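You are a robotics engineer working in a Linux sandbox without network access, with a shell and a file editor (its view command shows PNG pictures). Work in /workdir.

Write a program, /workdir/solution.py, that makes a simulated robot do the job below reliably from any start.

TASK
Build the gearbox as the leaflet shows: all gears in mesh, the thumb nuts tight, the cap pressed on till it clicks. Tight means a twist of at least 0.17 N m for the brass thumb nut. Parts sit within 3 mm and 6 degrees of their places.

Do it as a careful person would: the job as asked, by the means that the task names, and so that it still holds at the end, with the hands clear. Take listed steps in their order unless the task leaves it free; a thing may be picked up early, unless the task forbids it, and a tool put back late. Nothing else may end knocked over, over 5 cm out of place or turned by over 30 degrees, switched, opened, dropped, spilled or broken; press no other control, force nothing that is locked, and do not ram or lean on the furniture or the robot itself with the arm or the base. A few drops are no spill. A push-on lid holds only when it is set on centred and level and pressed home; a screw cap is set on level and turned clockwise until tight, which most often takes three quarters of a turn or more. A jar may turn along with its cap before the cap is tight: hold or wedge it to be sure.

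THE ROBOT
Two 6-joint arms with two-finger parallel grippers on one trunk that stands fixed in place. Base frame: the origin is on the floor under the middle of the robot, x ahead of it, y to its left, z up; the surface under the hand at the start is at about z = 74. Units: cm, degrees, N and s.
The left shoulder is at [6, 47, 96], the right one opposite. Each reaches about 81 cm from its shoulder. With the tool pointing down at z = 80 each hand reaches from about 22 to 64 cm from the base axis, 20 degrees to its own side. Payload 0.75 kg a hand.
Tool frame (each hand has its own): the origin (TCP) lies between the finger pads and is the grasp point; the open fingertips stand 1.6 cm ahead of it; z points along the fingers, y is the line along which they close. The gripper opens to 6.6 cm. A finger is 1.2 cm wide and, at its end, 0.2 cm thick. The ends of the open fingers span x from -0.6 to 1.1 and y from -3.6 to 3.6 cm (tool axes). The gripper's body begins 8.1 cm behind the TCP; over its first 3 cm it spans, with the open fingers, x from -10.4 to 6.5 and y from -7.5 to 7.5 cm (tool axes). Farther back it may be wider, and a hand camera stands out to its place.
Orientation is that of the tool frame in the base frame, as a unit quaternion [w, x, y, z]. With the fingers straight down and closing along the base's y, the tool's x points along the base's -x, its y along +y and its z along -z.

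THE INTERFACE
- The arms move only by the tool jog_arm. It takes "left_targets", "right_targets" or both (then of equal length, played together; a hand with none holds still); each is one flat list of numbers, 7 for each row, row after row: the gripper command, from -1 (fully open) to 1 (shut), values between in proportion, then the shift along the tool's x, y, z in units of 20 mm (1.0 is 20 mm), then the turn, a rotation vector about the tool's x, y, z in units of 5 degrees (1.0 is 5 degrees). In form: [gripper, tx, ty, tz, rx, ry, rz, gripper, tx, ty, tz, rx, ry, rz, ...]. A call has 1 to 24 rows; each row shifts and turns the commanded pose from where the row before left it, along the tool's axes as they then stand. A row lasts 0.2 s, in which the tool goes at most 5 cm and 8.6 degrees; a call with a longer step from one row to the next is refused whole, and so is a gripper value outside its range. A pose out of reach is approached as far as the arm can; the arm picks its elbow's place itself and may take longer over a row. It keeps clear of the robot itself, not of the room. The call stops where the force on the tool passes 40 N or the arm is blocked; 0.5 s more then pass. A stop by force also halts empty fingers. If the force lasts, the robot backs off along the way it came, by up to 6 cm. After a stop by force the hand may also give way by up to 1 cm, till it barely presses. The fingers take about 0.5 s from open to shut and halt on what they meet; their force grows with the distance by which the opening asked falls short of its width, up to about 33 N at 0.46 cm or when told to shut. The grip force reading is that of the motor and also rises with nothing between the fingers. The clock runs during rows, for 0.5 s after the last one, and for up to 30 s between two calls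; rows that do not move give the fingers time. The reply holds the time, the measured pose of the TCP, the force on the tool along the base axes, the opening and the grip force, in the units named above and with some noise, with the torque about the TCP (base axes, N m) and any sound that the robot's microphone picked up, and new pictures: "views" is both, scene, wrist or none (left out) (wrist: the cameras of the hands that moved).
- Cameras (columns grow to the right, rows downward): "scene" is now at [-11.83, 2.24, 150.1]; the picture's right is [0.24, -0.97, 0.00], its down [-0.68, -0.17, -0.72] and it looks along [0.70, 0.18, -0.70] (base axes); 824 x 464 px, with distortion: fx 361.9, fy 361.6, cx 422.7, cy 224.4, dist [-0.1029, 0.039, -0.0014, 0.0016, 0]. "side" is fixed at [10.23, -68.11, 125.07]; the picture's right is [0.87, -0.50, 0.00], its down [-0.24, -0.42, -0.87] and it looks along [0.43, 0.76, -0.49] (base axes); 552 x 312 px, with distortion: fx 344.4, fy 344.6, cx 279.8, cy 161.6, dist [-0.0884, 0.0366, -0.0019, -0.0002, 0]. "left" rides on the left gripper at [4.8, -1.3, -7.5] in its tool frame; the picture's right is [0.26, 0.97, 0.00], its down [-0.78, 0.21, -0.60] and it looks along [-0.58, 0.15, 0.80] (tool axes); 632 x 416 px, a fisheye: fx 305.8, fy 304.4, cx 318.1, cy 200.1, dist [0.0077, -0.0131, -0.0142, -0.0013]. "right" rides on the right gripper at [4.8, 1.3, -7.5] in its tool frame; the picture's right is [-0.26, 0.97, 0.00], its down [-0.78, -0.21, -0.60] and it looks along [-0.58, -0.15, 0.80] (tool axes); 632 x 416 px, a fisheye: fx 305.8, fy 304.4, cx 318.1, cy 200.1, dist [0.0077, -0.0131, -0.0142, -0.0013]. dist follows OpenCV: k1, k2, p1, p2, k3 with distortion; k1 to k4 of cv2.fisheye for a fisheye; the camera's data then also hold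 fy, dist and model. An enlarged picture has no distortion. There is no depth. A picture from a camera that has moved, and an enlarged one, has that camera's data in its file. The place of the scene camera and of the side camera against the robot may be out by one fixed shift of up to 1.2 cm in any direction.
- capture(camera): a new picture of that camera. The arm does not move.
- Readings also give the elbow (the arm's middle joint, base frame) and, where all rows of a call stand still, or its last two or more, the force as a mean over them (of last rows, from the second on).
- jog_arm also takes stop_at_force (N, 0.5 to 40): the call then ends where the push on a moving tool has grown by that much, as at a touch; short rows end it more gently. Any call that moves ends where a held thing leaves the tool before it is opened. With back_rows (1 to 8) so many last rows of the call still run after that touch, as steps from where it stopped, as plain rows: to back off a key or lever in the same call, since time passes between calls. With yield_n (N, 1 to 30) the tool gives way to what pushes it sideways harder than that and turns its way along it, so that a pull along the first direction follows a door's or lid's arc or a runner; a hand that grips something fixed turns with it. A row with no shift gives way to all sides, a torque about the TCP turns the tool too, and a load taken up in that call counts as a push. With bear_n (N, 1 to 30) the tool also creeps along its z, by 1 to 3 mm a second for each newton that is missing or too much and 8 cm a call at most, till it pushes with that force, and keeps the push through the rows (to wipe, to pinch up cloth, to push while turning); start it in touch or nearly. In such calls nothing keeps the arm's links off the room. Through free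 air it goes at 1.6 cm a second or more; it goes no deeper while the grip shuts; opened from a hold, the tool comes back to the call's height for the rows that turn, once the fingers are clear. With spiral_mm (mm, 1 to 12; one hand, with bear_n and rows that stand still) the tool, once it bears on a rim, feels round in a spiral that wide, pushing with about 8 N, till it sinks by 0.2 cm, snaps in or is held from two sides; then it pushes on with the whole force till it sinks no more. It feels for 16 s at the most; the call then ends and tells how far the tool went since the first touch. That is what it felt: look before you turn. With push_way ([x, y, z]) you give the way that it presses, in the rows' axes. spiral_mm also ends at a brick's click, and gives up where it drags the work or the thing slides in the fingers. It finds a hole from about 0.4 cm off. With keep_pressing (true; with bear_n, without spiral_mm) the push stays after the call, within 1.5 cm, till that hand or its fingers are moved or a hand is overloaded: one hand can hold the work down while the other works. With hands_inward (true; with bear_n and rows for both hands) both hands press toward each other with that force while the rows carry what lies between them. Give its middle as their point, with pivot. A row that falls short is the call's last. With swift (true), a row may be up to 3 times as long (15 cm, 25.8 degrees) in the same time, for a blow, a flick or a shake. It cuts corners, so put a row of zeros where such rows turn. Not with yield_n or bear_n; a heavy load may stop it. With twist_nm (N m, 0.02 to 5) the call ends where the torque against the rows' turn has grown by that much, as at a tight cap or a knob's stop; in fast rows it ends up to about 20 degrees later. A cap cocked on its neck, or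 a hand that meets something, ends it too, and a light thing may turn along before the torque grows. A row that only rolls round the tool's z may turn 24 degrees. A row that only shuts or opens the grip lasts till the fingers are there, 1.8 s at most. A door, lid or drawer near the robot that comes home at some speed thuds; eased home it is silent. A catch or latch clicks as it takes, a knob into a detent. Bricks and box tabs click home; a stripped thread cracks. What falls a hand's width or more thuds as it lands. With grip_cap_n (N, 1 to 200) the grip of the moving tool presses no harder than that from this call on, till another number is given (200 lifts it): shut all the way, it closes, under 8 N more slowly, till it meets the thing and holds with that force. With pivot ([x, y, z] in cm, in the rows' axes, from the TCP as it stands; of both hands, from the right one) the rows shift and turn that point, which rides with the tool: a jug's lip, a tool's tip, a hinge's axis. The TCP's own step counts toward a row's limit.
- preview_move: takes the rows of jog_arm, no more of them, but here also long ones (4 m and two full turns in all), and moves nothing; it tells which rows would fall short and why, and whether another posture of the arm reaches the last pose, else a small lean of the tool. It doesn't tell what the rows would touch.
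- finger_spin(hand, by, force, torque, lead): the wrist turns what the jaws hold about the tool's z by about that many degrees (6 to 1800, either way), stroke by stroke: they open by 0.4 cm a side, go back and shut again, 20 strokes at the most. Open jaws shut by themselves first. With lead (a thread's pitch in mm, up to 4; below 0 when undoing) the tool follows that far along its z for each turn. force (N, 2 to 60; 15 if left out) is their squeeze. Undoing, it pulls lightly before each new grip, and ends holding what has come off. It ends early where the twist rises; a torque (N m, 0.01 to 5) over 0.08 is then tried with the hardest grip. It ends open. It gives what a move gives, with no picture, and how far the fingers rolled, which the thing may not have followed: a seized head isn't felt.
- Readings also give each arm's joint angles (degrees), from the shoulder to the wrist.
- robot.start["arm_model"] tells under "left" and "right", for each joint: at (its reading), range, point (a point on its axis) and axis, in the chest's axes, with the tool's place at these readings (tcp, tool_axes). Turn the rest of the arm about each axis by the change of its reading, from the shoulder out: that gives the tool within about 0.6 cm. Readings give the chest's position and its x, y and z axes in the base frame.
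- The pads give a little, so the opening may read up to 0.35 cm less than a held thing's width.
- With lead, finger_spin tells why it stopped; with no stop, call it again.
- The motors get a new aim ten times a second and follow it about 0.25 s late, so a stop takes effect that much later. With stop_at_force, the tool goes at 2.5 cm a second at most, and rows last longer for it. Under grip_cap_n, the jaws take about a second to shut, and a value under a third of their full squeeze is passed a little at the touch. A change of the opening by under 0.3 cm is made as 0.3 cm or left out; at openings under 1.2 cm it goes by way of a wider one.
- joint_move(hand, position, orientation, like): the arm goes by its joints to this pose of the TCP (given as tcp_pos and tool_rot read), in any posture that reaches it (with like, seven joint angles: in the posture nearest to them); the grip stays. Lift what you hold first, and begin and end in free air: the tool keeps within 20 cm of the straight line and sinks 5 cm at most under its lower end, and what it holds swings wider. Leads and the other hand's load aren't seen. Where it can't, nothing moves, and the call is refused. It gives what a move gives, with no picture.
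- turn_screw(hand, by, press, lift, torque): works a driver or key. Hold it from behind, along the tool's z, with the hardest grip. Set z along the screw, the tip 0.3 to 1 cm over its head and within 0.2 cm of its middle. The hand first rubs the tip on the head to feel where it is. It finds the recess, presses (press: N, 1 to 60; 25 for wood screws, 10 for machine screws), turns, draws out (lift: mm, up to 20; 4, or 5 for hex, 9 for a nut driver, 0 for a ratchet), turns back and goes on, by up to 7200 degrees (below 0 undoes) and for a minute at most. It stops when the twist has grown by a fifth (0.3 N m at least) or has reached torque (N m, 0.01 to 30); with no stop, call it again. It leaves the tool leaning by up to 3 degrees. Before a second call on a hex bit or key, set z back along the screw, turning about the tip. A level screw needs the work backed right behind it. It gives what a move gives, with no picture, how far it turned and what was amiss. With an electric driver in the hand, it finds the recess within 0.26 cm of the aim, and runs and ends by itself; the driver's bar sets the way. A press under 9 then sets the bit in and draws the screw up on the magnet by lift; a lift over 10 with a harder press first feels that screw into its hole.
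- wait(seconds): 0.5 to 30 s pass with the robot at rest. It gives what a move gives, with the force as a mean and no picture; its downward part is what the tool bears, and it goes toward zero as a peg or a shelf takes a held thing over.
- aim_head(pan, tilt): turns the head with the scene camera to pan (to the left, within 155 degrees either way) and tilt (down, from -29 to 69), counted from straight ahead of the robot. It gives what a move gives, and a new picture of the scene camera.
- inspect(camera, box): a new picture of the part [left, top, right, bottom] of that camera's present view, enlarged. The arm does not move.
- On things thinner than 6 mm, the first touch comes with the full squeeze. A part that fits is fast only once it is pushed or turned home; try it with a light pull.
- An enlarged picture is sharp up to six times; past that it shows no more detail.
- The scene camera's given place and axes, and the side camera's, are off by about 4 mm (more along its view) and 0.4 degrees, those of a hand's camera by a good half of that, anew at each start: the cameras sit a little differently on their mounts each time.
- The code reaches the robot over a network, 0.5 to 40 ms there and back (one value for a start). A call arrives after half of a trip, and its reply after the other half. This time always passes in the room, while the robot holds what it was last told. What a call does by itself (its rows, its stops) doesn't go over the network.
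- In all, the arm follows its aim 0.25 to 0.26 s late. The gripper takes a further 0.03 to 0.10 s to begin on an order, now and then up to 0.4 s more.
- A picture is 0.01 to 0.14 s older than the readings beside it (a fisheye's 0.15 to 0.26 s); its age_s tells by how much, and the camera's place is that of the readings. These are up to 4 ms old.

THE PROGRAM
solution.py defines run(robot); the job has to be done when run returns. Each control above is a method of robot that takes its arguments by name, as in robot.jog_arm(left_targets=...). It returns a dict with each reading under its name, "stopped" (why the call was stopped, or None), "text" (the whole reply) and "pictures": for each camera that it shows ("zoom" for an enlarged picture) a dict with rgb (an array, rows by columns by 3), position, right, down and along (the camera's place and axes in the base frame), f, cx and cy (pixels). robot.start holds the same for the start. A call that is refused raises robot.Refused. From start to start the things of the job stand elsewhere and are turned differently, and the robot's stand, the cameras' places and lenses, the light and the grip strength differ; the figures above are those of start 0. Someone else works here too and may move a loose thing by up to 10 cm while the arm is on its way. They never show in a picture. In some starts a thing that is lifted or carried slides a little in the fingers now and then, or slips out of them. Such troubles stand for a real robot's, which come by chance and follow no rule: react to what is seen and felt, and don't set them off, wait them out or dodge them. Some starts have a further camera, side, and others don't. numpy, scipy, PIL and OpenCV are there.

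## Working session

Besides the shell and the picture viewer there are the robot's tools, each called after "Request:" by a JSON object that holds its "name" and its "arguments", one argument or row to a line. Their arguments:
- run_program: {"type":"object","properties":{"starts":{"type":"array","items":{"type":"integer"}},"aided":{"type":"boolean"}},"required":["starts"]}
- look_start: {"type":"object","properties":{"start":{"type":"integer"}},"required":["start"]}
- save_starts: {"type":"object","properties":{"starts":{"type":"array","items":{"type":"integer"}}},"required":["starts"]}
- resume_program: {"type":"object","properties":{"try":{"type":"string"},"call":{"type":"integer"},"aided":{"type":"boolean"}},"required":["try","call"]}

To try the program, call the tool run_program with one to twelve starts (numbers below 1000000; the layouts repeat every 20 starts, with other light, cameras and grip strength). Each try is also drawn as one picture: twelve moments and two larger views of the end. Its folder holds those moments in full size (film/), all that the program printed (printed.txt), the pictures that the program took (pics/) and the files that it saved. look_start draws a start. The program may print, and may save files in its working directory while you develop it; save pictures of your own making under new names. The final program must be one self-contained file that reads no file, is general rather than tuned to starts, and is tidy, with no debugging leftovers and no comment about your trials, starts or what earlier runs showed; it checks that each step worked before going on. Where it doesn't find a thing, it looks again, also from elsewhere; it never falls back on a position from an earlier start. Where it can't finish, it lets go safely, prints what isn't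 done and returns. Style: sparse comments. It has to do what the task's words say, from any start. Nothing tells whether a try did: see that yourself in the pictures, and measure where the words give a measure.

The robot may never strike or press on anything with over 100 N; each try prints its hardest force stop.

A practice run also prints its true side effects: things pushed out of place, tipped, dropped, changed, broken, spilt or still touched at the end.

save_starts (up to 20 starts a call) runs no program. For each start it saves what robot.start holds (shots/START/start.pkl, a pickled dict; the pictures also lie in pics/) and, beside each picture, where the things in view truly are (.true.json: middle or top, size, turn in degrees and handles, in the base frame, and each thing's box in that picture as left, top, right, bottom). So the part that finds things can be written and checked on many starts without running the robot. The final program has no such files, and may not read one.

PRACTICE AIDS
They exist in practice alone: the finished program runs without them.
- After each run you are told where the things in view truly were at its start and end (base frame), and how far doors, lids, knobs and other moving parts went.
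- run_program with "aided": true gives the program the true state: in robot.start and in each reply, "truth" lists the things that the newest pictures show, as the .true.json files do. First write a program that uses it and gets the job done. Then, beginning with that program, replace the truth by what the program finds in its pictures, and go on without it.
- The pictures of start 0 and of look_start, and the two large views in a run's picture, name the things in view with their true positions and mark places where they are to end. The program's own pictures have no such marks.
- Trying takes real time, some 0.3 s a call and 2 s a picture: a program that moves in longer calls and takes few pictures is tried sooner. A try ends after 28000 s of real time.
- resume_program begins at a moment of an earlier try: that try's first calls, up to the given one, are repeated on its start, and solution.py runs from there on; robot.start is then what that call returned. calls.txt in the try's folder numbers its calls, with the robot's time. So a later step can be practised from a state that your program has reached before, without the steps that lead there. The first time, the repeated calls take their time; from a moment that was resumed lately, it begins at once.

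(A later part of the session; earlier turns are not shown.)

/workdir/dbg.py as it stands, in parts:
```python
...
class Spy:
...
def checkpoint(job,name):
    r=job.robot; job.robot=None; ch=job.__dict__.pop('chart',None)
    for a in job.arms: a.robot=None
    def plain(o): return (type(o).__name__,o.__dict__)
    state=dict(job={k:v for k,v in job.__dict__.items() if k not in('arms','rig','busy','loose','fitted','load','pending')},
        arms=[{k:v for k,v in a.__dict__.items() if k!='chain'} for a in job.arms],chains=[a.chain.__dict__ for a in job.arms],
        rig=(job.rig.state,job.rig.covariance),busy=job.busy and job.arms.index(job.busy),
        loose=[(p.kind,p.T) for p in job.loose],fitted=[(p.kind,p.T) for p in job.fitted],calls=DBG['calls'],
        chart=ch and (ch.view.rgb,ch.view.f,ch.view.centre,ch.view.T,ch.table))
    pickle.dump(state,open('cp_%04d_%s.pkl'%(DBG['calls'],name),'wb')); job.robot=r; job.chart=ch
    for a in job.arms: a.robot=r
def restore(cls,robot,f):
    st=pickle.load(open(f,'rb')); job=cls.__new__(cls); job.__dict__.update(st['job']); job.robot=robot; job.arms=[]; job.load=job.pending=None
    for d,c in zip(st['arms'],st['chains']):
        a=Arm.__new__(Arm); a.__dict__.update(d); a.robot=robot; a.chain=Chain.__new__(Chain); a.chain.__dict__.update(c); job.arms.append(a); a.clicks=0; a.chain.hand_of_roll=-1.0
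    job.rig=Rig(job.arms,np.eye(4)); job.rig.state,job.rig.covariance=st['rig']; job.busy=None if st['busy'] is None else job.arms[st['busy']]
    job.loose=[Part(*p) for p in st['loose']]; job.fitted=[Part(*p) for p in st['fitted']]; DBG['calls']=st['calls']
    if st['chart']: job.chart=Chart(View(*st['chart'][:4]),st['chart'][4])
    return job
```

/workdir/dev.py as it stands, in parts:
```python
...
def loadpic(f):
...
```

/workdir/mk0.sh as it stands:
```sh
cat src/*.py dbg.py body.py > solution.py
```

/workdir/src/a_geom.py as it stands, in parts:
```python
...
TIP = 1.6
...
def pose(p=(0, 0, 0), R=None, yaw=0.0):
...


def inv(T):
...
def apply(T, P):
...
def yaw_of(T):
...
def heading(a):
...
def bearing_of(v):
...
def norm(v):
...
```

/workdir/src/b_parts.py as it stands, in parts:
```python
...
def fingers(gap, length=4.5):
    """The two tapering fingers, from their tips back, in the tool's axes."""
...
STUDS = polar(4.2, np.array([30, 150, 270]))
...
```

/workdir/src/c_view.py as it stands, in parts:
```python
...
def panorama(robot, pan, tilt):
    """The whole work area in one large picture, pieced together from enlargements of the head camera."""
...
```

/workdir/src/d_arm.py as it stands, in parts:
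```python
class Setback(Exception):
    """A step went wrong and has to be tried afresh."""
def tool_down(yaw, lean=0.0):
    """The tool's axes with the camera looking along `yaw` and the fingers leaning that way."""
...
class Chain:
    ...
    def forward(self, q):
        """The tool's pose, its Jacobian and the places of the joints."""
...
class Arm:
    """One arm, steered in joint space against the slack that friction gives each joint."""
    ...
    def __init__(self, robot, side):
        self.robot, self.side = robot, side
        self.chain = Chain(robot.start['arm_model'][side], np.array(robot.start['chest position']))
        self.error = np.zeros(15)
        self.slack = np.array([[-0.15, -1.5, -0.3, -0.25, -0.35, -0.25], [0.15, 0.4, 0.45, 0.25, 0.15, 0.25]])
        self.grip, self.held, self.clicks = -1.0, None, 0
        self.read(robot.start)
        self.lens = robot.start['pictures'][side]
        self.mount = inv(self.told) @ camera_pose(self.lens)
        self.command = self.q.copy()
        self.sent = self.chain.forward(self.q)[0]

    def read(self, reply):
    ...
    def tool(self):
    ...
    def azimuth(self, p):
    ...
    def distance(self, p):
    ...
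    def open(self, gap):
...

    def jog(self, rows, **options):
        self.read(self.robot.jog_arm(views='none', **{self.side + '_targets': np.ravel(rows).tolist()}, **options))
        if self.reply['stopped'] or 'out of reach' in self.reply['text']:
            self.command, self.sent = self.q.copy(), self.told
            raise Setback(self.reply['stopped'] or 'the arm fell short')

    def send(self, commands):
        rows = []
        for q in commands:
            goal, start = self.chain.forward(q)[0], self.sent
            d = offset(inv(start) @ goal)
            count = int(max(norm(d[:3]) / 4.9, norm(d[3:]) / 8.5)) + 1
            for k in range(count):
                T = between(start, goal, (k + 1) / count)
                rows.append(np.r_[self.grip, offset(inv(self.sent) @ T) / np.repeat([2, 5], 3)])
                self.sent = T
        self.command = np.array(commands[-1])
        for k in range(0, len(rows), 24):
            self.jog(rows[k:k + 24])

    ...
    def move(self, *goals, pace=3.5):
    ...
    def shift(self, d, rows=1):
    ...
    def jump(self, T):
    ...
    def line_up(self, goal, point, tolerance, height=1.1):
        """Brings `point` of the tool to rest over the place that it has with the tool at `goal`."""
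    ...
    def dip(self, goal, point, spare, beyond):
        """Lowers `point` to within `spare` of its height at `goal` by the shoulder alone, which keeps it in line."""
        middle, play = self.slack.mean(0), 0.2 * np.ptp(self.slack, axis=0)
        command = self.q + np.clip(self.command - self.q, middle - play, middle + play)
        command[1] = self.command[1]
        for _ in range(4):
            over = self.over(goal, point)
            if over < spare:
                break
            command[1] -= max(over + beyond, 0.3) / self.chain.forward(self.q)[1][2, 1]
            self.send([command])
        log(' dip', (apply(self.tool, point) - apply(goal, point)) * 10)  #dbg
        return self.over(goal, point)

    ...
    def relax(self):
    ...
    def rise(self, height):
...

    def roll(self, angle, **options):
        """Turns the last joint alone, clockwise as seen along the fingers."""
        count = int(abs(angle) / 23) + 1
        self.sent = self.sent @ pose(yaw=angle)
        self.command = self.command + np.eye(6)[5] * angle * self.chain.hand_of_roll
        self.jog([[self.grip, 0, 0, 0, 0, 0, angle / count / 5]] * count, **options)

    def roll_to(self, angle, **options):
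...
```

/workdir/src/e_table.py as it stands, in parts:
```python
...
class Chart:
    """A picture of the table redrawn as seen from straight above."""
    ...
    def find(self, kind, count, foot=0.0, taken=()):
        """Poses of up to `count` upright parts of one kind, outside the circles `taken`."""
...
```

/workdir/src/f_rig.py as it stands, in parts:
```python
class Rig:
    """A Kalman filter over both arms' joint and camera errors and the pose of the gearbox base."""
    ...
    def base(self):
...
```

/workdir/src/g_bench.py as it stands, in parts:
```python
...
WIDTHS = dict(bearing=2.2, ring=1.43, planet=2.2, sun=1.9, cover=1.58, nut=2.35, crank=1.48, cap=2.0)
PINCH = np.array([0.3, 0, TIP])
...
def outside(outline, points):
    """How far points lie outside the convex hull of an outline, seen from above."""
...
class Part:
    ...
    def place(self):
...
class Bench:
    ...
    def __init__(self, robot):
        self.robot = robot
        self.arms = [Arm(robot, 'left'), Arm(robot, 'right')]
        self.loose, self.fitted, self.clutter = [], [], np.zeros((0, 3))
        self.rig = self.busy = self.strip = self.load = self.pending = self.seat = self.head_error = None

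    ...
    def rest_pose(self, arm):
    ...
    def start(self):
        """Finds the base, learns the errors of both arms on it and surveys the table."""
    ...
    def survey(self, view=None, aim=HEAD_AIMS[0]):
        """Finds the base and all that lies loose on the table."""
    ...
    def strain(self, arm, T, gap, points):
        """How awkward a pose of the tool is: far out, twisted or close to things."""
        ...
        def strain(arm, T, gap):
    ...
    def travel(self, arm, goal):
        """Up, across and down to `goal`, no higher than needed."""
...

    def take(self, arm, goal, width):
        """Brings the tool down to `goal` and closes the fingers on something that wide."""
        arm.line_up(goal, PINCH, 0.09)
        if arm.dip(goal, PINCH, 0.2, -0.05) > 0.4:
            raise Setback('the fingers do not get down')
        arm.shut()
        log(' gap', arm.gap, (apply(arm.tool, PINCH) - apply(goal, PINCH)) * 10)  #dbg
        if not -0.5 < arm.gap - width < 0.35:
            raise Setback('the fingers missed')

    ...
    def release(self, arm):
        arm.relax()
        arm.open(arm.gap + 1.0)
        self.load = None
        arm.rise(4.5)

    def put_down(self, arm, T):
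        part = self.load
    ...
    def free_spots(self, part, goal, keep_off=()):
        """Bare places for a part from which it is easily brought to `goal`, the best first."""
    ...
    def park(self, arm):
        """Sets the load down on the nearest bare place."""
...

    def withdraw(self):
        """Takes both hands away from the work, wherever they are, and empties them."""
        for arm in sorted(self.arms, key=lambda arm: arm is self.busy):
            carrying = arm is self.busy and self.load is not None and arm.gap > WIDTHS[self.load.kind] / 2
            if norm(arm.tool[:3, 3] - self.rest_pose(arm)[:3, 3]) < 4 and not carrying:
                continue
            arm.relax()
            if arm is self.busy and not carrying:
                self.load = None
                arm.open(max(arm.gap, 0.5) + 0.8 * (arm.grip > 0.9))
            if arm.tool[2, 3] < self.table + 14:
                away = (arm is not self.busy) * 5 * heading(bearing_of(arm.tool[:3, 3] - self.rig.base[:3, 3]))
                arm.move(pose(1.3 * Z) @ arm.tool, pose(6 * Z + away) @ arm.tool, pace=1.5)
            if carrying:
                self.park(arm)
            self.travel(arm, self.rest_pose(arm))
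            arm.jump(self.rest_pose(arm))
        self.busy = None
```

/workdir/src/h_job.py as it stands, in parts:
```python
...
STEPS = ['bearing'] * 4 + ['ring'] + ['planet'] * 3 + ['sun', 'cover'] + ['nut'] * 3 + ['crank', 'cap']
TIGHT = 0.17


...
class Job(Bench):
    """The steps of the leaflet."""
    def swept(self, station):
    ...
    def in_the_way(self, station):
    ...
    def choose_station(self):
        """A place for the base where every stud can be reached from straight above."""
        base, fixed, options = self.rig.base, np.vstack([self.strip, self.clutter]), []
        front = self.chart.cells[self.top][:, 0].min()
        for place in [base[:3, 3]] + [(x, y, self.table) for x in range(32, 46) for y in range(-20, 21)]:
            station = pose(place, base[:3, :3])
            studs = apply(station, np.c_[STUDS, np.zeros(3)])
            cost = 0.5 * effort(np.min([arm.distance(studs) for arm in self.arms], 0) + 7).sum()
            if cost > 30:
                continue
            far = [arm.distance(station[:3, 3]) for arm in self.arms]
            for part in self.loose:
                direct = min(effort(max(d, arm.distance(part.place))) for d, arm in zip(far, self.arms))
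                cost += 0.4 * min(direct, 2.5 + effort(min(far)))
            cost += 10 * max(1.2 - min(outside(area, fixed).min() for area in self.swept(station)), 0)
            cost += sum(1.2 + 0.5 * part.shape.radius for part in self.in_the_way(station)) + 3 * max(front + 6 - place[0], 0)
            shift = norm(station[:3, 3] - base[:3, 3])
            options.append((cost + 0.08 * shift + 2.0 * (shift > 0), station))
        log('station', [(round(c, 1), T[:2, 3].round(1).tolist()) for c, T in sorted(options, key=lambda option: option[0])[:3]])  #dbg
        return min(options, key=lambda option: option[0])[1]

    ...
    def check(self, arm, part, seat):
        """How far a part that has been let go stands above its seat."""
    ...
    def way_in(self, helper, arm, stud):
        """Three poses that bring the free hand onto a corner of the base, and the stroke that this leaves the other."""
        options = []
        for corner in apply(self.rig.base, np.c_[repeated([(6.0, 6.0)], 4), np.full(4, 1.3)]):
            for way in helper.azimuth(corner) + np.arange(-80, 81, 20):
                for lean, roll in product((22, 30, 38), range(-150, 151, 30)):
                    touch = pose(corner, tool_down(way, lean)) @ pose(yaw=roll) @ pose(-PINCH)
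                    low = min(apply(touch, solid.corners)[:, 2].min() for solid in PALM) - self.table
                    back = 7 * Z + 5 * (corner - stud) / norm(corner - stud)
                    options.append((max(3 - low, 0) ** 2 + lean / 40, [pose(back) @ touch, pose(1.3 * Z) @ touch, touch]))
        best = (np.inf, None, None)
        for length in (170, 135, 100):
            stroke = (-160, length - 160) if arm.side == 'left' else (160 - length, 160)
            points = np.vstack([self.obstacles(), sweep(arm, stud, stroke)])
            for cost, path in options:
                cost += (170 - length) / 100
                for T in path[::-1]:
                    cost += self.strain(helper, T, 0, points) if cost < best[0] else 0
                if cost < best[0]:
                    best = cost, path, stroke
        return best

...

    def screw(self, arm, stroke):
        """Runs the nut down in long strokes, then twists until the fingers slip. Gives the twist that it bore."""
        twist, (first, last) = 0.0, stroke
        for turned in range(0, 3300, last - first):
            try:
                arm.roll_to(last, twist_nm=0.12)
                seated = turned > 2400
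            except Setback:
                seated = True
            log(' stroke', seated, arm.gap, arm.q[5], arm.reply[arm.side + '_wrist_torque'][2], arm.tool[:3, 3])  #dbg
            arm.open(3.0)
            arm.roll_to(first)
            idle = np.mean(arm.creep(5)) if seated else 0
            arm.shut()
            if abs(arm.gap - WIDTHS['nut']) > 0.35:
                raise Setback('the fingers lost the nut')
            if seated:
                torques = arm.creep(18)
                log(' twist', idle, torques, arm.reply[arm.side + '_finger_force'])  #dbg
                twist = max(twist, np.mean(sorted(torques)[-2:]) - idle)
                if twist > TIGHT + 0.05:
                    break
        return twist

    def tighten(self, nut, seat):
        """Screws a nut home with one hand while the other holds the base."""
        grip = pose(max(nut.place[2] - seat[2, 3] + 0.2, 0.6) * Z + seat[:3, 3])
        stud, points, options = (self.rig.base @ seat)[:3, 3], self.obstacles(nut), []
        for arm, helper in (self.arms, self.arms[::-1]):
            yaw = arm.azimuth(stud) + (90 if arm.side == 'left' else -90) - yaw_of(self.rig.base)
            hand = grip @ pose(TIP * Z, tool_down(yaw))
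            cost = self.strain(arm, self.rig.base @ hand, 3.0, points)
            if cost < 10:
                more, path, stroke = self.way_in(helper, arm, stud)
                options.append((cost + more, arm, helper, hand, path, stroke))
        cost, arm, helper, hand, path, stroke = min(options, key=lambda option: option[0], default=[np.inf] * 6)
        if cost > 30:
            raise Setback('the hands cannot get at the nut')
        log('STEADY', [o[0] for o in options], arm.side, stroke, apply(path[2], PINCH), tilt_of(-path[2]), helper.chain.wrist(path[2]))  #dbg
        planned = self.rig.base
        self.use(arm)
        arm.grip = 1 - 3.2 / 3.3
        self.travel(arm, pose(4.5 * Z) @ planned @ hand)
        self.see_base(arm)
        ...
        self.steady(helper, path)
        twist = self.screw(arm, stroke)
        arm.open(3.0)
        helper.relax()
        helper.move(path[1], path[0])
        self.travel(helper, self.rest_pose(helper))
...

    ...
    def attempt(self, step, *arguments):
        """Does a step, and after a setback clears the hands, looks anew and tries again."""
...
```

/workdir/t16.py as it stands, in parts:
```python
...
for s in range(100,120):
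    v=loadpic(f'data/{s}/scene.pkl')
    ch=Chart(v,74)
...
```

```bash
cd /workdir && python3 - <<'E'
p='src/d_arm.py'; s=open(p).read()
s=s.replace("self.grip, self.held, self.clicks = -1.0, None, 0","self.grip, self.held, self.partner, self.clicks = -1.0, None, None, 0")
a=s.index("    def jog("); b=s.index("    def send(")
s=s[:a]+'''    def jog(self, rows):
        """Plays rows. A stop makes the measured pose the commanded one, for both arms."""
        reply = self.robot.jog_arm(views='none', **{self.side + '_targets': np.ravel(rows).tolist()})
        self.read(reply)
        if reply['stopped'] or 'out of reach' in reply['text']:
            for arm in [self, self.partner][:2 if reply['stopped'] else 1]:
                arm.read(reply)
                arm.command, arm.sent = arm.q.copy(), arm.told
            raise Setback(reply['stopped'] or 'the arm fell short')

'''+s[b:]
s=s.replace('''        command[1] = self.command[1]
        for _ in range(4):
            over = self.over(goal, point)
            if over < spare:
                break
            command[1] -= max(over + beyond, 0.3) / self.chain.forward(self.q)[1][2, 1]
''','''        command[1], drop = self.command[1], -self.chain.forward(self.q)[1][2, 1]
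        for _ in range(5):
            over = self.over(goal, point)
            if over < spare:
                break
            most = self.q[1] + self.slack[1, 1] + (over + beyond) / drop + 1.0
            command[1] = min(command[1] + max(over + beyond, 0.3) / drop, max(most, command[1] + 0.1))
''')
s=s[:s.index("    def roll(")]+'''    def roll_rows(self, angle):
        """Rows that turn the last joint alone to `angle`, clockwise as seen along the fingers."""
        turn = angle - self.command[5] * self.chain.hand_of_roll
        count = int(abs(turn) / 23.9) + 1
        self.sent = self.sent @ pose(yaw=turn)
        self.command = np.r_[self.command[:5], angle * self.chain.hand_of_roll]
        return [[self.grip, 0, 0, 0, 0, 0, turn / count / 5]] * count

    def stroke(self, first, last, gap):
        """Opens, rolls to `first`, shuts and rolls to `last`."""
        rows = []
        for self.grip, angle in ((1 - gap / 3.3, first), (1.0, last)):
            still = [self.grip] + [0] * 6
            rows += [still] + self.roll_rows(angle) + [still] * (self.grip < 1)
        self.jog(rows)

    def creep(self, angles):
        """Rolls in small steps and gives the torque after each."""
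        torques = []
        for angle in angles:
            self.jog(self.roll_rows(angle))
            torques.append(self.reply[self.side + '_wrist_torque'][2])
        return torques
'''
open(p,'w').write(s)

p='src/g_bench.py'; s=open(p).read()
s=s.replace('''Arm(robot, 'right')]
''','''Arm(robot, 'right')]
        self.arms[0].partner, self.arms[1].partner = self.arms[::-1]
''')
s=s.replace("def take(self, arm, goal, width):","def take(self, arm, goal, width, height=1.1):").replace("arm.line_up(goal, PINCH, 0.09)","arm.line_up(goal, PINCH, 0.09, height)")
s=s[:s.index("    def withdraw(")]+'''    def back_off(self, arm, carrying):
        with suppress(Setback):
            arm.relax()
        if arm is self.busy and not carrying and arm.grip > 0.9:
            with suppress(Setback):
                arm.open(arm.gap + 0.8)
        away = (arm is not self.busy) * 4 * heading(bearing_of(arm.tool[:3, 3] - self.rig.base[:3, 3]))
        for pace in (1.5, 4.5, 4.5) if arm.tool[2, 3] < self.table + 14 else ():
            with suppress(Setback):
                arm.move(pose(max(pace - 0.2, 0) * Z) @ arm.tool, pose(6 * Z + away) @ arm.tool, pace=pace)
                break

    def withdraw(self):
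        """Empties both hands and takes them away from the work, wherever they are."""
        for arm in sorted(self.arms, key=lambda arm: arm is self.busy):
            carrying = arm is self.busy and self.load is not None and arm.gap > WIDTHS[self.load.kind] / 2
            if arm is self.busy and not carrying:
                self.load = None
            if self.rig and (carrying or norm(arm.tool[:3, 3] - self.rest_pose(arm)[:3, 3]) > 4):
                self.back_off(arm, carrying)
                if carrying:
                    self.park(arm)
                with suppress(Setback):
                    self.travel(arm, self.rest_pose(arm))
            arm.jump(self.rest_pose(arm))
        self.busy = None
'''
open(p,'w').write(s)

p='src/h_job.py'; s=open(p).read()
s=s.replace("for length in (170, 135, 100):","for length in (167, 143, 119, 95):").replace("(170 - length) / 100","(167 - length) / 70")
a=s.index("    def screw("); b=s.index("    def tighten(")
s=s[:a]+'''    def screw(self, arm, stroke, lift):
        """Runs the nut down by `lift`, then twists until the fingers slip on it. Gives the twist that it bore."""
        (first, last), level, twist, turned = stroke, arm.tool[2, 3], 0.0, 0
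        while twist < TIGHT + 0.04 and turned < (lift + 0.3) / PITCH * 360:
            due = turned > lift / PITCH * 360
            arm.stroke(first, last - 45 * due, NUT_GAP)
            log(' stroke', turned, arm.gap, arm.reply[arm.side + '_wrist_torque'][2], arm.tool[:3, 3], arm.reply[arm.partner.side + '_contact_force'])  #dbg
            turned += last - first
            if abs(arm.gap - WIDTHS['nut']) > 0.35 or arm.tool[2, 3] < level - 0.55:
                raise Setback('the fingers lost the nut')
            if due:
                torques = arm.creep(np.arange(last - 42, last + 1, 3.5))
                arm.open(NUT_GAP)
                idle = arm.creep(last + np.array([2, 4, 6]))
                log(' twist', idle, torques)  #dbg
                twist = max(twist, np.mean(sorted(torques)[-2:]) - np.mean(idle))
            if arm.tool[2, 3] < level - 0.2:
                arm.shift(0.25 * Z)
        return twist

'''+s[b:]
s=s.replace('''        grip = pose(max(nut.place[2] - seat[2, 3] + 0.2, 0.6) * Z + seat[:3, 3])
''','''        lift = max(nut.place[2] - seat[2, 3], 0)
        grip = pose(max(lift + 0.2, 0.7) * Z + seat[:3, 3])
''')
s=s.replace('''            yaw = arm.azimuth(stud) + (90 if arm.side == 'left' else -90) - yaw_of(self.rig.base)
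            hand = grip @ pose(TIP * Z, tool_down(yaw))
            cost = self.strain(arm, self.rig.base @ hand, 3.0, points)
''','''            hand = grip @ pose(TIP * Z, tool_down(arm.azimuth(stud) - yaw_of(self.rig.base)))
            cost = self.strain(arm, self.rig.base @ hand, NUT_GAP, points)
''')
s=s.replace("if cost > 30:\n            raise Setback('the hands","if cost > 20:\n            raise Setback('the hands")
s=s.replace('''        arm.grip = 1 - 3.2 / 3.3
''','''        arm.grip = 1 - (NUT_GAP + 0.2) / 3.3
''')
s=s.replace('''WIDTHS['nut'])
        path = [''','''WIDTHS['nut'], 1.6)
        arm.relax()
        arm.stroke(np.mean(stroke), np.mean(stroke), NUT_GAP)
        path = [''')
s=s.replace('''        twist = self.screw(arm, stroke)
        arm.open(3.0)
''','''        twist = self.screw(arm, stroke, lift)
''').replace('''        arm.rise(4.5)
        arm.roll_to(np.mean(stroke) / 2)
        if self.check(arm, nut, seat) > 0.25 or twist < TIGHT:''','''        arm.rise(4.5)
        arm.jog(arm.roll_rows(0))
        if self.check(arm, nut, seat) > 0.15 or twist < TIGHT:''')
s=s.replace("TIGHT = 0.17\n","TIGHT, PITCH, NUT_GAP = 0.17, 0.1, 3.05\n")
open(p,'w').write(s)
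p='dbg.py'; s=open(p).read()
s=s.replace("if k!='chain'}","if k not in('chain','partner')}").replace("    job.rig=Rig(job.arms,np.eye(4))","    job.arms[0].partner,job.arms[1].partner=job.arms[::-1]; job.seat=None\n    job.rig=Rig(job.arms,np.eye(4))")
open(p,'w').write(s)
E
cat > body.py <<'E'
_run=run
def run(robot):
    robot=Spy(robot)
    if robot.start['t']<1: return _run(robot)
    job=restore(Job,robot,'/workdir/runs/028_start105/cp_0527_cover.pkl')
    job.head_error=job.head@inv(panorama(robot,0,55).T); job.survey()
    try:
        for kind in ['nut','crank','cap']:
            job.attempt(job.fit,kind); checkpoint(job,kind)
    except Setback as e: log('GIVE UP',e)
    job.withdraw()
E
sh mk0.sh; python3 -c "import solution"; cat > t15.py <<'E'
exec(open('dev.py').read())
exec(open('dbg.py').read())
def log(*a): pass
class FR:
    def __init__(s,st): s.start=st
for s in [int(a) for a in sys.argv[1:]] or range(100,120):
    v=loadpic(f'data/{s}/scene.pkl'); e=pickle.load(open(f'data/{s}/scene.pkl','rb'))[1]
    job=Job(FR(e['start'])); base=Chart(v,74).find('base',1)[0]; job.rig=Rig(job.arms,base); job.head_error=np.eye(4)
    job.survey(v); t=time.time(); S=job.choose_station()
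    bl=job.in_the_way(S)
    studs=apply(S,np.c_[STUDS,np.full(3,4.7)])
    out=[(p.kind,[(q[:2].tolist(),round(c,1)) for q,c in job.free_spots(p,S[:3,3],job.swept(S))[:1]]) for p in bl]
    room=min(outside(a,np.vstack([job.strip,job.clutter])).min() for a in job.swept(S))
    job.rig.state[30:32]=S[:2,3]; job.loose=[p for p in job.loose if p.kind in('crank','cap') and p not in bl]; w=[]
    for st in studs:
        k=int(np.argmin([a.distance(st) for a in job.arms])); c,_,stroke=job.way_in(job.arms[1-k],job.arms[k],st); w.append((round(c,1),stroke and stroke[1]-stroke[0]))
    print(str((s,base[:2,3].round(0),round(yaw_of(base)),'->',S[:2,3],'studs',np.min([a.distance(studs) for a in job.arms],0).round(1),'room %.1f'%room,w,out)).replace('np.float64','').replace('array',''),flush=True)
E
(python3 t15.py > v/t15.txt 2>&1 &)
```

```text
(no output)
```

Request:
{"name": "resume_program", "arguments": {
  "try": "028_start105",
  "call": 527,
  "aided": true
}}

```text
start 105: the program ran to its end; ended at 850 s after 185 calls; force stops 0; side effects: none; picture: runs/035_start105/film.png
truly, at the start (base frame, cm): gearbox base middle [46.5, 4.8, 76.9], turned -79.0 degrees; skate bearing middle [28.3, 2.7, 75.5], turned -100.0 degrees; skate bearing middle [27.3, -2.6, 75.5], turned -100.0 degrees; skate bearing middle [26.4, -7.9, 75.5], turned -100.0 degrees; skate bearing middle [25.4, -13.2, 75.5], turned -100.0 degrees; ring gear middle [49.1, 29.8, 74.6], turned 5.0 degrees; planet gear middle [27.0, 32.9, 75.1], turned -46.0 degrees; planet gear middle [26.5, 25.7, 75.1], turned -102.0 degrees; planet gear middle [26.7, 18.5, 75.1], turned -90.0 degrees; sun gear middle [35.4, 31.1, 77.6], turned 40.0 degrees; three-armed cover middle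 [43.0, -15.1, 75.1], turned 26.0 degrees; hand crank middle [34.3, 17.7, 75.7], turned -92.0 degrees; brass thumb nut middle [52.5, 18.7, 74.8], turned -65.0 degrees; brass thumb nut middle [28.8, 9.0, 74.8], turned 90.0 degrees; brass thumb nut middle [34.0, 10.5, 74.8], turned -117.0 degrees; shaft cap middle [54.3, -9.7, 74.7], turned 152.0 degrees
truly, at the end (base frame, cm): gearbox base middle [41.7, -0.1, 76.9], turned -92.0 degrees; ring gear middle [41.7, -1.5, 75.8], turned -92.0 degrees; planet gear middle [39.7, -4.6, 76.5], turned -16.0 degrees; planet gear middle [45.3, -1.7, 76.5], turned -76.0 degrees; planet gear middle [39.9, 1.7, 76.5], turned -169.0 degrees; sun gear middle [41.7, -1.6, 78.9], turned -2.0 degrees; three-armed cover middle [42.3, -2.7, 77.6], turned 28.0 degrees; hand crank middle [30.2, 24.3, 75.7], turned -104.0 degrees; brass thumb nut middle [52.5, 18.7, 74.8], turned -65.0 degrees; brass thumb nut middle [28.8, 9.0, 74.8], turned 90.0 degrees; brass thumb nut middle [43.9, 2.0, 79.5], turned -174.0 degrees; shaft cap middle [54.3, -9.7, 74.7], turned 152.0 degrees; burnt nozzle middle [30.0, 40.5, 76.4], turned -90.0 degrees; steel thumb nut middle [41.5, 45.9, 82.6], turned -90.0 degrees; nozzle stand middle [30.0, 40.5, 75.2], turned -90.0 degrees; silicone sock middle [41.5, 51.3, 83.1], turned -90.0 degrees
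setback: stopped in row 16 (left hand): the held thing left the tool; the commanded pose is now the measured one
setback: the fingers lost the nut
setback: the hands cannot get at the nut
setback: the hands cannot get at the nut
setback: the hands cannot get at the nut
setback: the hands cannot get at the nut
```

```bash
cd /workdir; grep -v "taken\|  line" runs/035_start105/log.txt | cut -c1-250 | head -120; cat v/t15.txt
```

```text
534 538  travel right [ 20. -40. 105.] level 83.8
542 544  find_base 0.62 0.62 [-0.02 -0.07 -0.    0.    0.01  0.11] [-0.02 -0.07 -0.    0.    0.01  0.11]
542 544 survey [('crank', [33.9, 19.6]), ('cap', [54.0, -9.9]), ('nut', [33.6, 10.2]), ('nut', [28.5, 8.6]), ('nut', [52.1, 18.4])]
542 544 plan nut 0.39
542 544 PICK nut [33.59 10.19 74.06] cost 0.39 left lean 7.0 stretch 43.65 53.59
542 544  travel left [33.66 10.12 80.49] level 80.5
545 556  spot nut 0.57 [ 0.04  0.08  0.02  0.01  0.01 -0.  ]
553 563  dip [0.5  0.   0.74]
554 564  gap 2.24 [0.62 0.15 0.48]
555 565  travel left [41.09  3.5  84.28] level 81.0
558 567  hand nut 0.6 2.24 [-0.02  0.01  0.02 -0.49  0.18 -0.46]
560 568  base 0.46 [ 0.02 -0.    0.27]
563 573  dip [-0.37 -0.84 -0.4 ]
564 574    lower 0.0 [-0.4   0.47  2.07] [-6.7, 6.6, 2.4]
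565 575    lower 0.0 [-0.24  0.52  0.51] [-13.9, 16.3, 4.1]
570 579  base 0.49 [ 0.    0.06 -0.3 ]
570 579  measure nut 0.57 [ 0.   -0.    0.57  0.35 -0.24 -0.  ]
570 579   TRUE brass thumb nut [41.4, 3.9, 80.1] -137.0 tilt 0 [79.3, 80.9]
570 579 STEADY [np.float64(4.198507101503183)] left (-160, 7) [34.9  -7.26 75.37] 22.0 [ 22.51  23.58 106.65]
570 579  travel left [41.05  3.72 85.64] level 85.3
573 589  base 0.49 [ 0.01 -0.02 -0.1 ]
575 594  dip [-0.17 -0.56  0.3 ]
576 595  gap 2.3 [-0.04 -0.55 -0.71]
578 598  travel right [ 32.44 -12.33  82.46] level 82.5
581 604    lower 0.0 [-0.6  -0.06 17.71] [-5.7, -6.5, 5.2]
582 605    lower 0.0 [-0.39 -0.19 11.67] [-2.4, -2.6, 5.0]
583 606    lower 0.0 [0.33 0.25 9.89] [-7.2, -8.6, 10.8]
584 607    lower 0.0 [0.58 0.62 9.82] [-3.1, -3.9, 10.2]
585 608    lower 3.0 [0.73 0.6  9.75] [-5.0, -5.8, 11.5]
586 609    lower 6.0 [0.77 0.61 9.53] [-2.4, -0.8, 15.3]
587 610    lower 9.0 [0.7  0.69 9.66] [-0.8, -1.3, 18.4]
588 614  stroke 0 2.27 -0.01 [41.16  3.64 81.11] [-1.3, -0.9, 18.8]
589 618  stroke 167 2.27 0.04 [41.13  3.63 81.11] [-1.4, -0.2, 16.5]
590 622  stroke 334 2.24 0.04 [41.2   3.66 81.11] [0.1, -1.8, 17.3]
591 627  stroke 501 2.3 -0.02 [41.17  3.63 81.09] [-1.6, -0.8, 17.7]
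592 632  stroke 668 2.24 -0.01 [41.16  3.65 81.13] [-1.8, -1.6, 18.9]
593 636  stroke 835 2.3 0.03 [41.19  3.66 81.15] [-2.3, -0.2, 17.4]
594 641  stroke 1002 2.24 0.05 [41.18  3.68 81.13] [-1.4, -0.7, 16.9]
595 645  stroke 1169 2.3 0.05 [41.17  3.64 81.16] [-0.6, -0.4, 17.1]
596 649  stroke 1336 2.24 0.03 [41.14  3.68 81.1 ] [-1.1, -0.7, 17.3]
597 654  stroke 1503 2.3 0.0 [41.12  3.72 81.06] [-1.5, -1.0, 17.2]
598 658  stroke 1670 2.24 -0.01 [41.2   3.65 81.1 ] [-0.3, 0.1, 17.4]
599 662  stroke 1837 2.3 0.0 [41.18  3.69 81.02] [0.0, -0.9, 16.7]
600 667  stroke 2004 2.24 0.06 [41.23  3.71 81.03] [0.1, 0.7, 16.3]
601 672   STOPPED jog_arm stopped in row 16 (left hand): the held thing left the tool; the commanded pose is now the measured one
601 672 SETBACK stopped in row 16 (left hand): the held thing left the tool; the commanded pose is now the measured one
603 675  travel right [ 20. -40. 105.] level 83.5
608 682  travel left [ 20.  40. 105.] level 88.5
617 688  find_base 0.56 0.59 [ 0.79 -0.61  0.    0.03 -0.01 -5.64] [ 0.79 -0.62 -0.    0.02 -0.   -6.19]
617 688 survey [('crank', [30.4, 26.1]), ('cap', [54.0, -9.9]), ('nut', [28.5, 8.6]), ('nut', [52.1, 18.4])]
617 688  travel left [42.2   3.01 85.81] level 85.8
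620 699  base 0.52 [ 0.06  0.07 -0.62]
620 699  measure nut 0.58 [-0.    0.01 -0.01  0.14 -0.06 -0.  ]
620 699   TRUE brass thumb nut [42.7, 3.2, 79.5] -167.0 tilt 0 [78.7, 80.3]
620 699 STEADY [np.float64(6.537163093527957)] left (-160, -17) [35.01 -7.25 75.37] 38.0 [54.91 46.68 25.8 ]
620 699  travel left [42.34  2.98 85.57] level 85.6
623 711  base 0.5 [-0.02 -0.01  0.09]
631 720  dip [-1.2  -2.41  0.24]
632 721  gap 2.3 [-1.02 -1.53 -1.13]
634 725  travel right [ 32.87 -11.98  82.34] level 82.3
637 730    lower 0.0 [-0.66  0.13 13.77] [-7.4, -5.7, 4.7]
638 731    lower 0.0 [0.34 0.17 8.71] [-5.5, -5.3, 6.9]
639 732    lower 0.0 [0.72 1.04 8.7 ] [-10.3, -9.4, 14.5]
640 733    lower 3.0 [0.8  0.98 8.64] [3.2, 0.8, 12.1]
641 734    lower 6.0 [0.84 1.02 8.48] [4.8, 2.5, 15.0]
642 735    lower 9.0 [0.82 0.91 8.51] [0.7, 0.0, 16.5]
643 738  stroke 0 0.14 0.02 [41.94  2.7  80.68] [0.2, 3.7, 13.1]
643 738 SETBACK the fingers lost the nut
644 739   STOPPED jog_arm stopped in row 1 (left hand): the held thing left the tool; the commanded pose is now the measured one
645 741  travel right [ 20. -40. 105.] level 82.2
650 748  travel left [ 20.  40. 105.] level 86.6
659 754  find_base 0.4 0.6 [ 0.62 -1.    0.    0.01  0.01 -4.9 ] [ 0.72 -0.99 -0.    0.02 -0.02 -6.75]
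659 754 survey [('crank', [30.4, 26.1]), ('cap', [53.9, -9.9]), ('nut', [28.5, 8.6]), ('nut', [52.1, 18.4])]
659 754  travel left [43.41  2.02 85.26] level 85.3
662 765  base 0.56 [ 0.02  0.07 -0.44]
662 765  measure nut 0.56 [-0.    0.01 -0.01  0.14 -0.03 -0.  ]
662 765   TRUE brass thumb nut [43.9, 2.0, 79.5] -174.0 tilt 0 [78.7, 80.3]
662 765 SETBACK the hands cannot get at the nut
665 774  travel left [ 20.  40. 105.] level 89.0
674 779  find_base 0.6 0.6 [-0.02 -0.07 -0.    0.02 -0.03  0.38] [-0.02 -0.07 -0.    0.02 -0.02  0.41]
674 779 survey [('crank', [30.4, 26.1]), ('cap', [53.9, -9.9]), ('nut', [28.5, 8.6]), ('nut', [52.1, 18.4])]
674 779  travel left [43.46  2.07 85.27] level 85.3
677 791  base 0.58 [-0.    0.02 -0.05]
677 791  measure nut 0.6 [-0.    0.   -0.    0.02 -0.02  0.  ]
677 791   TRUE brass thumb nut [43.9, 2.0, 79.5] -174.0 tilt 0 [78.7, 80.3]
677 791 SETBACK the hands cannot get at the nut
680 798  travel left [ 20.  40. 105.] level 89.7
689 803  find_base 0.6 0.6 [-0.02 -0.09 -0.    0.02 -0.03  0.43] [-0.01 -0.09 -0.    0.02 -0.02  0.45]
689 803 survey [('crank', [30.4, 26.1]), ('cap', [54.0, -9.9]), ('nut', [28.5, 8.6]), ('nut', [52.1, 18.4])]
689 803  travel left [43.46  2.08 85.27] level 85.3
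692 815  base 0.55 [ 0.01  0.   -0.04]
692 815  measure nut 0.57 [-0.   -0.   -0.01 -0.07 -0.    0.  ]
692 815   TRUE brass thumb nut [43.9, 2.0, 79.5] -174.0 tilt 0 [78.7, 80.3]
692 815 SETBACK the hands cannot get at the nut
695 822  travel left [ 20.  40. 105.] level 89.7
704 828  find_base 0.6 0.6 [-0.02 -0.09 -0.    0.02 -0.03  0.47] [-0.03 -0.1  -0.    0.02 -0.03  0.43]
704 828 survey [('crank', [30.4, 26.1]), ('cap', [54.0, -9.9]), ('nut', [28.5, 8.6]), ('nut', [52.1, 18.4])]
704 828  travel left [43.47  2.08 85.25] level 85.3
707 839  base 0.57 [0.   0.   0.03]
707 839  measure nut 0.58 [-0.    0.01  0.    0.   -0.02 -0.  ]
707 839   TRUE brass thumb nut [43.9, 2.0, 79.5] -174.0 tilt 0 [78.7, 80.3]
707 839 SETBACK the hands cannot get at the nut
707 839 GIVE UP it failed again and again
710 846  travel left [ 20.  40. 105.] level 89.8
(100, ([52.,  2.]), -104, '->', ([34.,  4.]), 'studs', ([55.3, 50.5, 48.3]), 'room 1.9', [((3.8), 95), ((3.2), 143), ((2.9), 95)], [('planet', [([42.0, 33.0], (1.0))]), ('nut', [([46.0, 18.0], (0.4))])])
(101, ([53., -7.]), -83, '->', ([ 45., -10.]), 'studs', ([53.4, 57.6, 50.5]), 'room 1.3', [((1.5), 167), ((13.9), 167), ((17.8), 119)], [('planet', [([51.0, -22.0], (0.8))])])
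(102, ([51.,  3.]), -90, '->', ([36.,  5.]), 'studs', ([55.8, 50. , 49.3]), 'room 2.1', [((20.9), 167), ((3.3), 119), ((5.2), 95)], [('crank', [([31.0, 22.0], (1.8))]), ('planet', [([31.0, 22.0], (0.2))]), ('planet', [([31.0, 22.0], (0.5))])])
(103, ([53.,  1.]), -89, '->', ([44., -8.]), 'studs', ([53.6, 58.5, 51.5]), 'room 2.2', [((1.5), 167), ((15.8), 167), ((15.4), 119)], [('cap', [([30.0, 0.0], (0.6))]), ('nut', [([47.0, -24.0], (0.4))])])
(104, ([55., -3.]), -91, '->', ([40., -1.]), 'studs', ([55.6, 57.2, 54.9]), 'room 2.0', [((3.2), 167), ((3.3), 119), ((4.5), 95)], [('crank', [([46.0, 15.0], (2.5))]), ('planet', [([49.0, -16.0], (1.1))])])
(105, ([47.,  3.]), -79, '->', ([45., 12.]), 'studs', ([56.6, 50.9, 50. ]), 'room 4.8', [((11.0), 167), ((1.7), 167), ((25.7), 143)], [('nut', [([40.0, 37.0], (0.7))])])
(106, ([ 52., -10.]), -95, '->', ([ 43., -10.]), 'studs', ([51.1, 56.5, 49.7]), 'room 3.1', [((1.7), 167), ((16.3), 167), ((23.6), 95)], [('planet', [([44.0, -23.0], (0.4))])])
(107, ([ 51., -10.]), -94, '->', ([ 43., -13.]), 'studs', ([49.2, 54.3, 47.4]), 'room 3.2', [((1.5), 167), ((14.3), 167), ((29.3), 167)], [('crank', [([47.0, -42.0], (1.1))])])
(108, ([58.,  1.]), -82, '->', ([40.,  6.]), 'studs', ([57.5, 51.4, 51.2]), 'room 1.9', [((7.0), 167), ((2.4), 167), ((14.9), 95)], [('crank', [([47.0, -27.0], (70.4))]), ('planet', [([46.0, 29.0], (1.8))]), ('planet', [([46.0, 29.0], (1.6))]), ('nut', [([46.0, 29.0], (1.9))])])
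(109, ([47.,  6.]), -79, '->', ([38., -1.]), 'studs', ([55.2, 55.2, 53.1]), 'room 2.5', [((2.9), 167), ((3.0), 167), ((3.4), 95)], [('planet', [([35.0, 28.0], (1.4))])])
(110, ([53.,  4.]), -92, '->', ([35.,  1.]), 'studs', ([54. , 52.7, 52.1]), 'room 2.5', [((3.2), 119), ((3.5), 119), ((3.8), 95)], [('crank', [([41.0, 29.0], (1.7))]), ('planet', [([42.0, 19.0], (0.2))]), ('cap', [([28.0, 14.0], (0.4))]), ('nut', [([48.0, -21.0], (0.9))])])
(111, ([57., -2.]), -94, '->', ([39.,  0.]), 'studs', ([55.5, 56.1, 54.8]), 'room 3.9', [((3.5), 167), ((2.9), 143), ((3.5), 95)], [('sun', [([43.0, -14.0], (1.2))]), ('crank', [([63.0, 15.0], (13.3))]), ('planet', [([44.0, 14.0], (1.8))]), ('cap', [([43.0, -14.0], (0.7))])])
(112, ([53., -6.]), -88, '->', ([35.,  0.]), 'studs', ([53.5, 53.2, 53. ]), 'room 1.4', [((3.3), 119), ((3.1), 119), ((4.2), 95)], [('crank', [([44.0, -30.0], (1.7))]), ('planet', [([44.0, -28.0], (0.8))]), ('nut', [([39.0, -17.0], (0.4))])])
(113, ([53.,  7.]), -81, '->', ([44., 11.]), 'studs', ([56.5, 50.9, 49.9]), 'room 2.9', [((13.5), 167), ((1.8), 167), ((26.8), 143)], [('cap', [([32.0, 6.0], (0.3))])])
(114, ([51.,  1.]), -90, '->', ([ 43., -10.]), 'studs', ([51.4, 56.4, 49.4]), 'room 1.4', [((1.5), 167), ((13.8), 167), ((19.5), 119)], [('planet', [([45.0, -29.0], (0.5))]), ('cap', [([46.0, -27.0], (0.6))])])
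(115, ([54., -9.]), -82, '->', ([ 42., -10.]), 'studs', ([51.2, 55.5, 48.4]), 'room 1.5', [((1.5), 167), ((19.8), 167), ((8.4), 119)], [('planet', [([29.0, -23.0], (0.4))]), ('nut', [([28.0, -4.0], (0.4))])])
(116, ([53.,  2.]), -92, '->', ([35.,  8.]), 'studs', ([52.8, 47.2, 46.1]), 'room 1.2', [((22.8), 167), ((3.7), 167), ((6.3), 119)], [('crank', [([39.0, 28.0], (0.6))]), ('planet', [([38.0, 25.0], (1.2))]), ('planet', [([38.0, 25.0], (0.4))])])
(117, ([51., -9.]), -90, '->', ([36., -5.]), 'studs', ([50. , 55.8, 49.3]), 'room 5.4', [((2.7), 167), ((16.1), 167), ((5.0), 95)], [('crank', [([41.0, -33.0], (0.9))]), ('planet', [([40.0, -32.0], (0.6))])])
(118, ([53.,  1.]), -2, '->', ([ 45., -20.]), 'studs', ([51.6, 45.9, 45. ]), 'room -1.0', [((7.4), 167), ((42.1), 167), ((5.1), 167)], [('cover', []), ('nut', [([36.0, -2.0], (1.1))]), ('nut', [([36.0, -3.0], (0.8))]), ('nut', [([36.0, -3.0], (0.9))])])
(119, ([55., -5.]), -90, '->', ([41., -1.]), 'studs', ([56.3, 57.8, 55.4]), 'room 1.9', [((3.0), 167), ((3.2), 167), ((5.7), 95)], [('sun', [([49.0, -22.0], (2.2))]), ('crank', [([47.0, 24.0], (2.5))]), ('planet', [([49.0, -22.0], (1.8))]), ('planet', [([47.0, 24.0], (1.6))])])
```

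```bash
cd /workdir; ls; wc -l src/*.py dbg.py body.py; cat mk0.sh
```

```text
arm0.py
body.py
body1.py
data
dbg.py
dev.py
kin.py
mk0.sh
mont.py
pics
runs
shapes_p.py
shots
solution.py
src
start0
t1.py
t10.py
t11.py
t12.py
t13.py
t14.py
t15.py
t16.py
t17.py
t18.py
t2.py
t3.py
t4.py
t5.py
t6.py
t7.py
t8.py
t9.py
v
  193 src/a_geom.py
  102 src/b_parts.py
  176 src/c_view.py
  291 src/d_arm.py
   96 src/e_table.py
   64 src/f_rig.py
  385 src/g_bench.py
  371 src/h_job.py
   52 dbg.py
   11 body.py
 1741 total
cat src/*.py dbg.py body.py > solution.py
```

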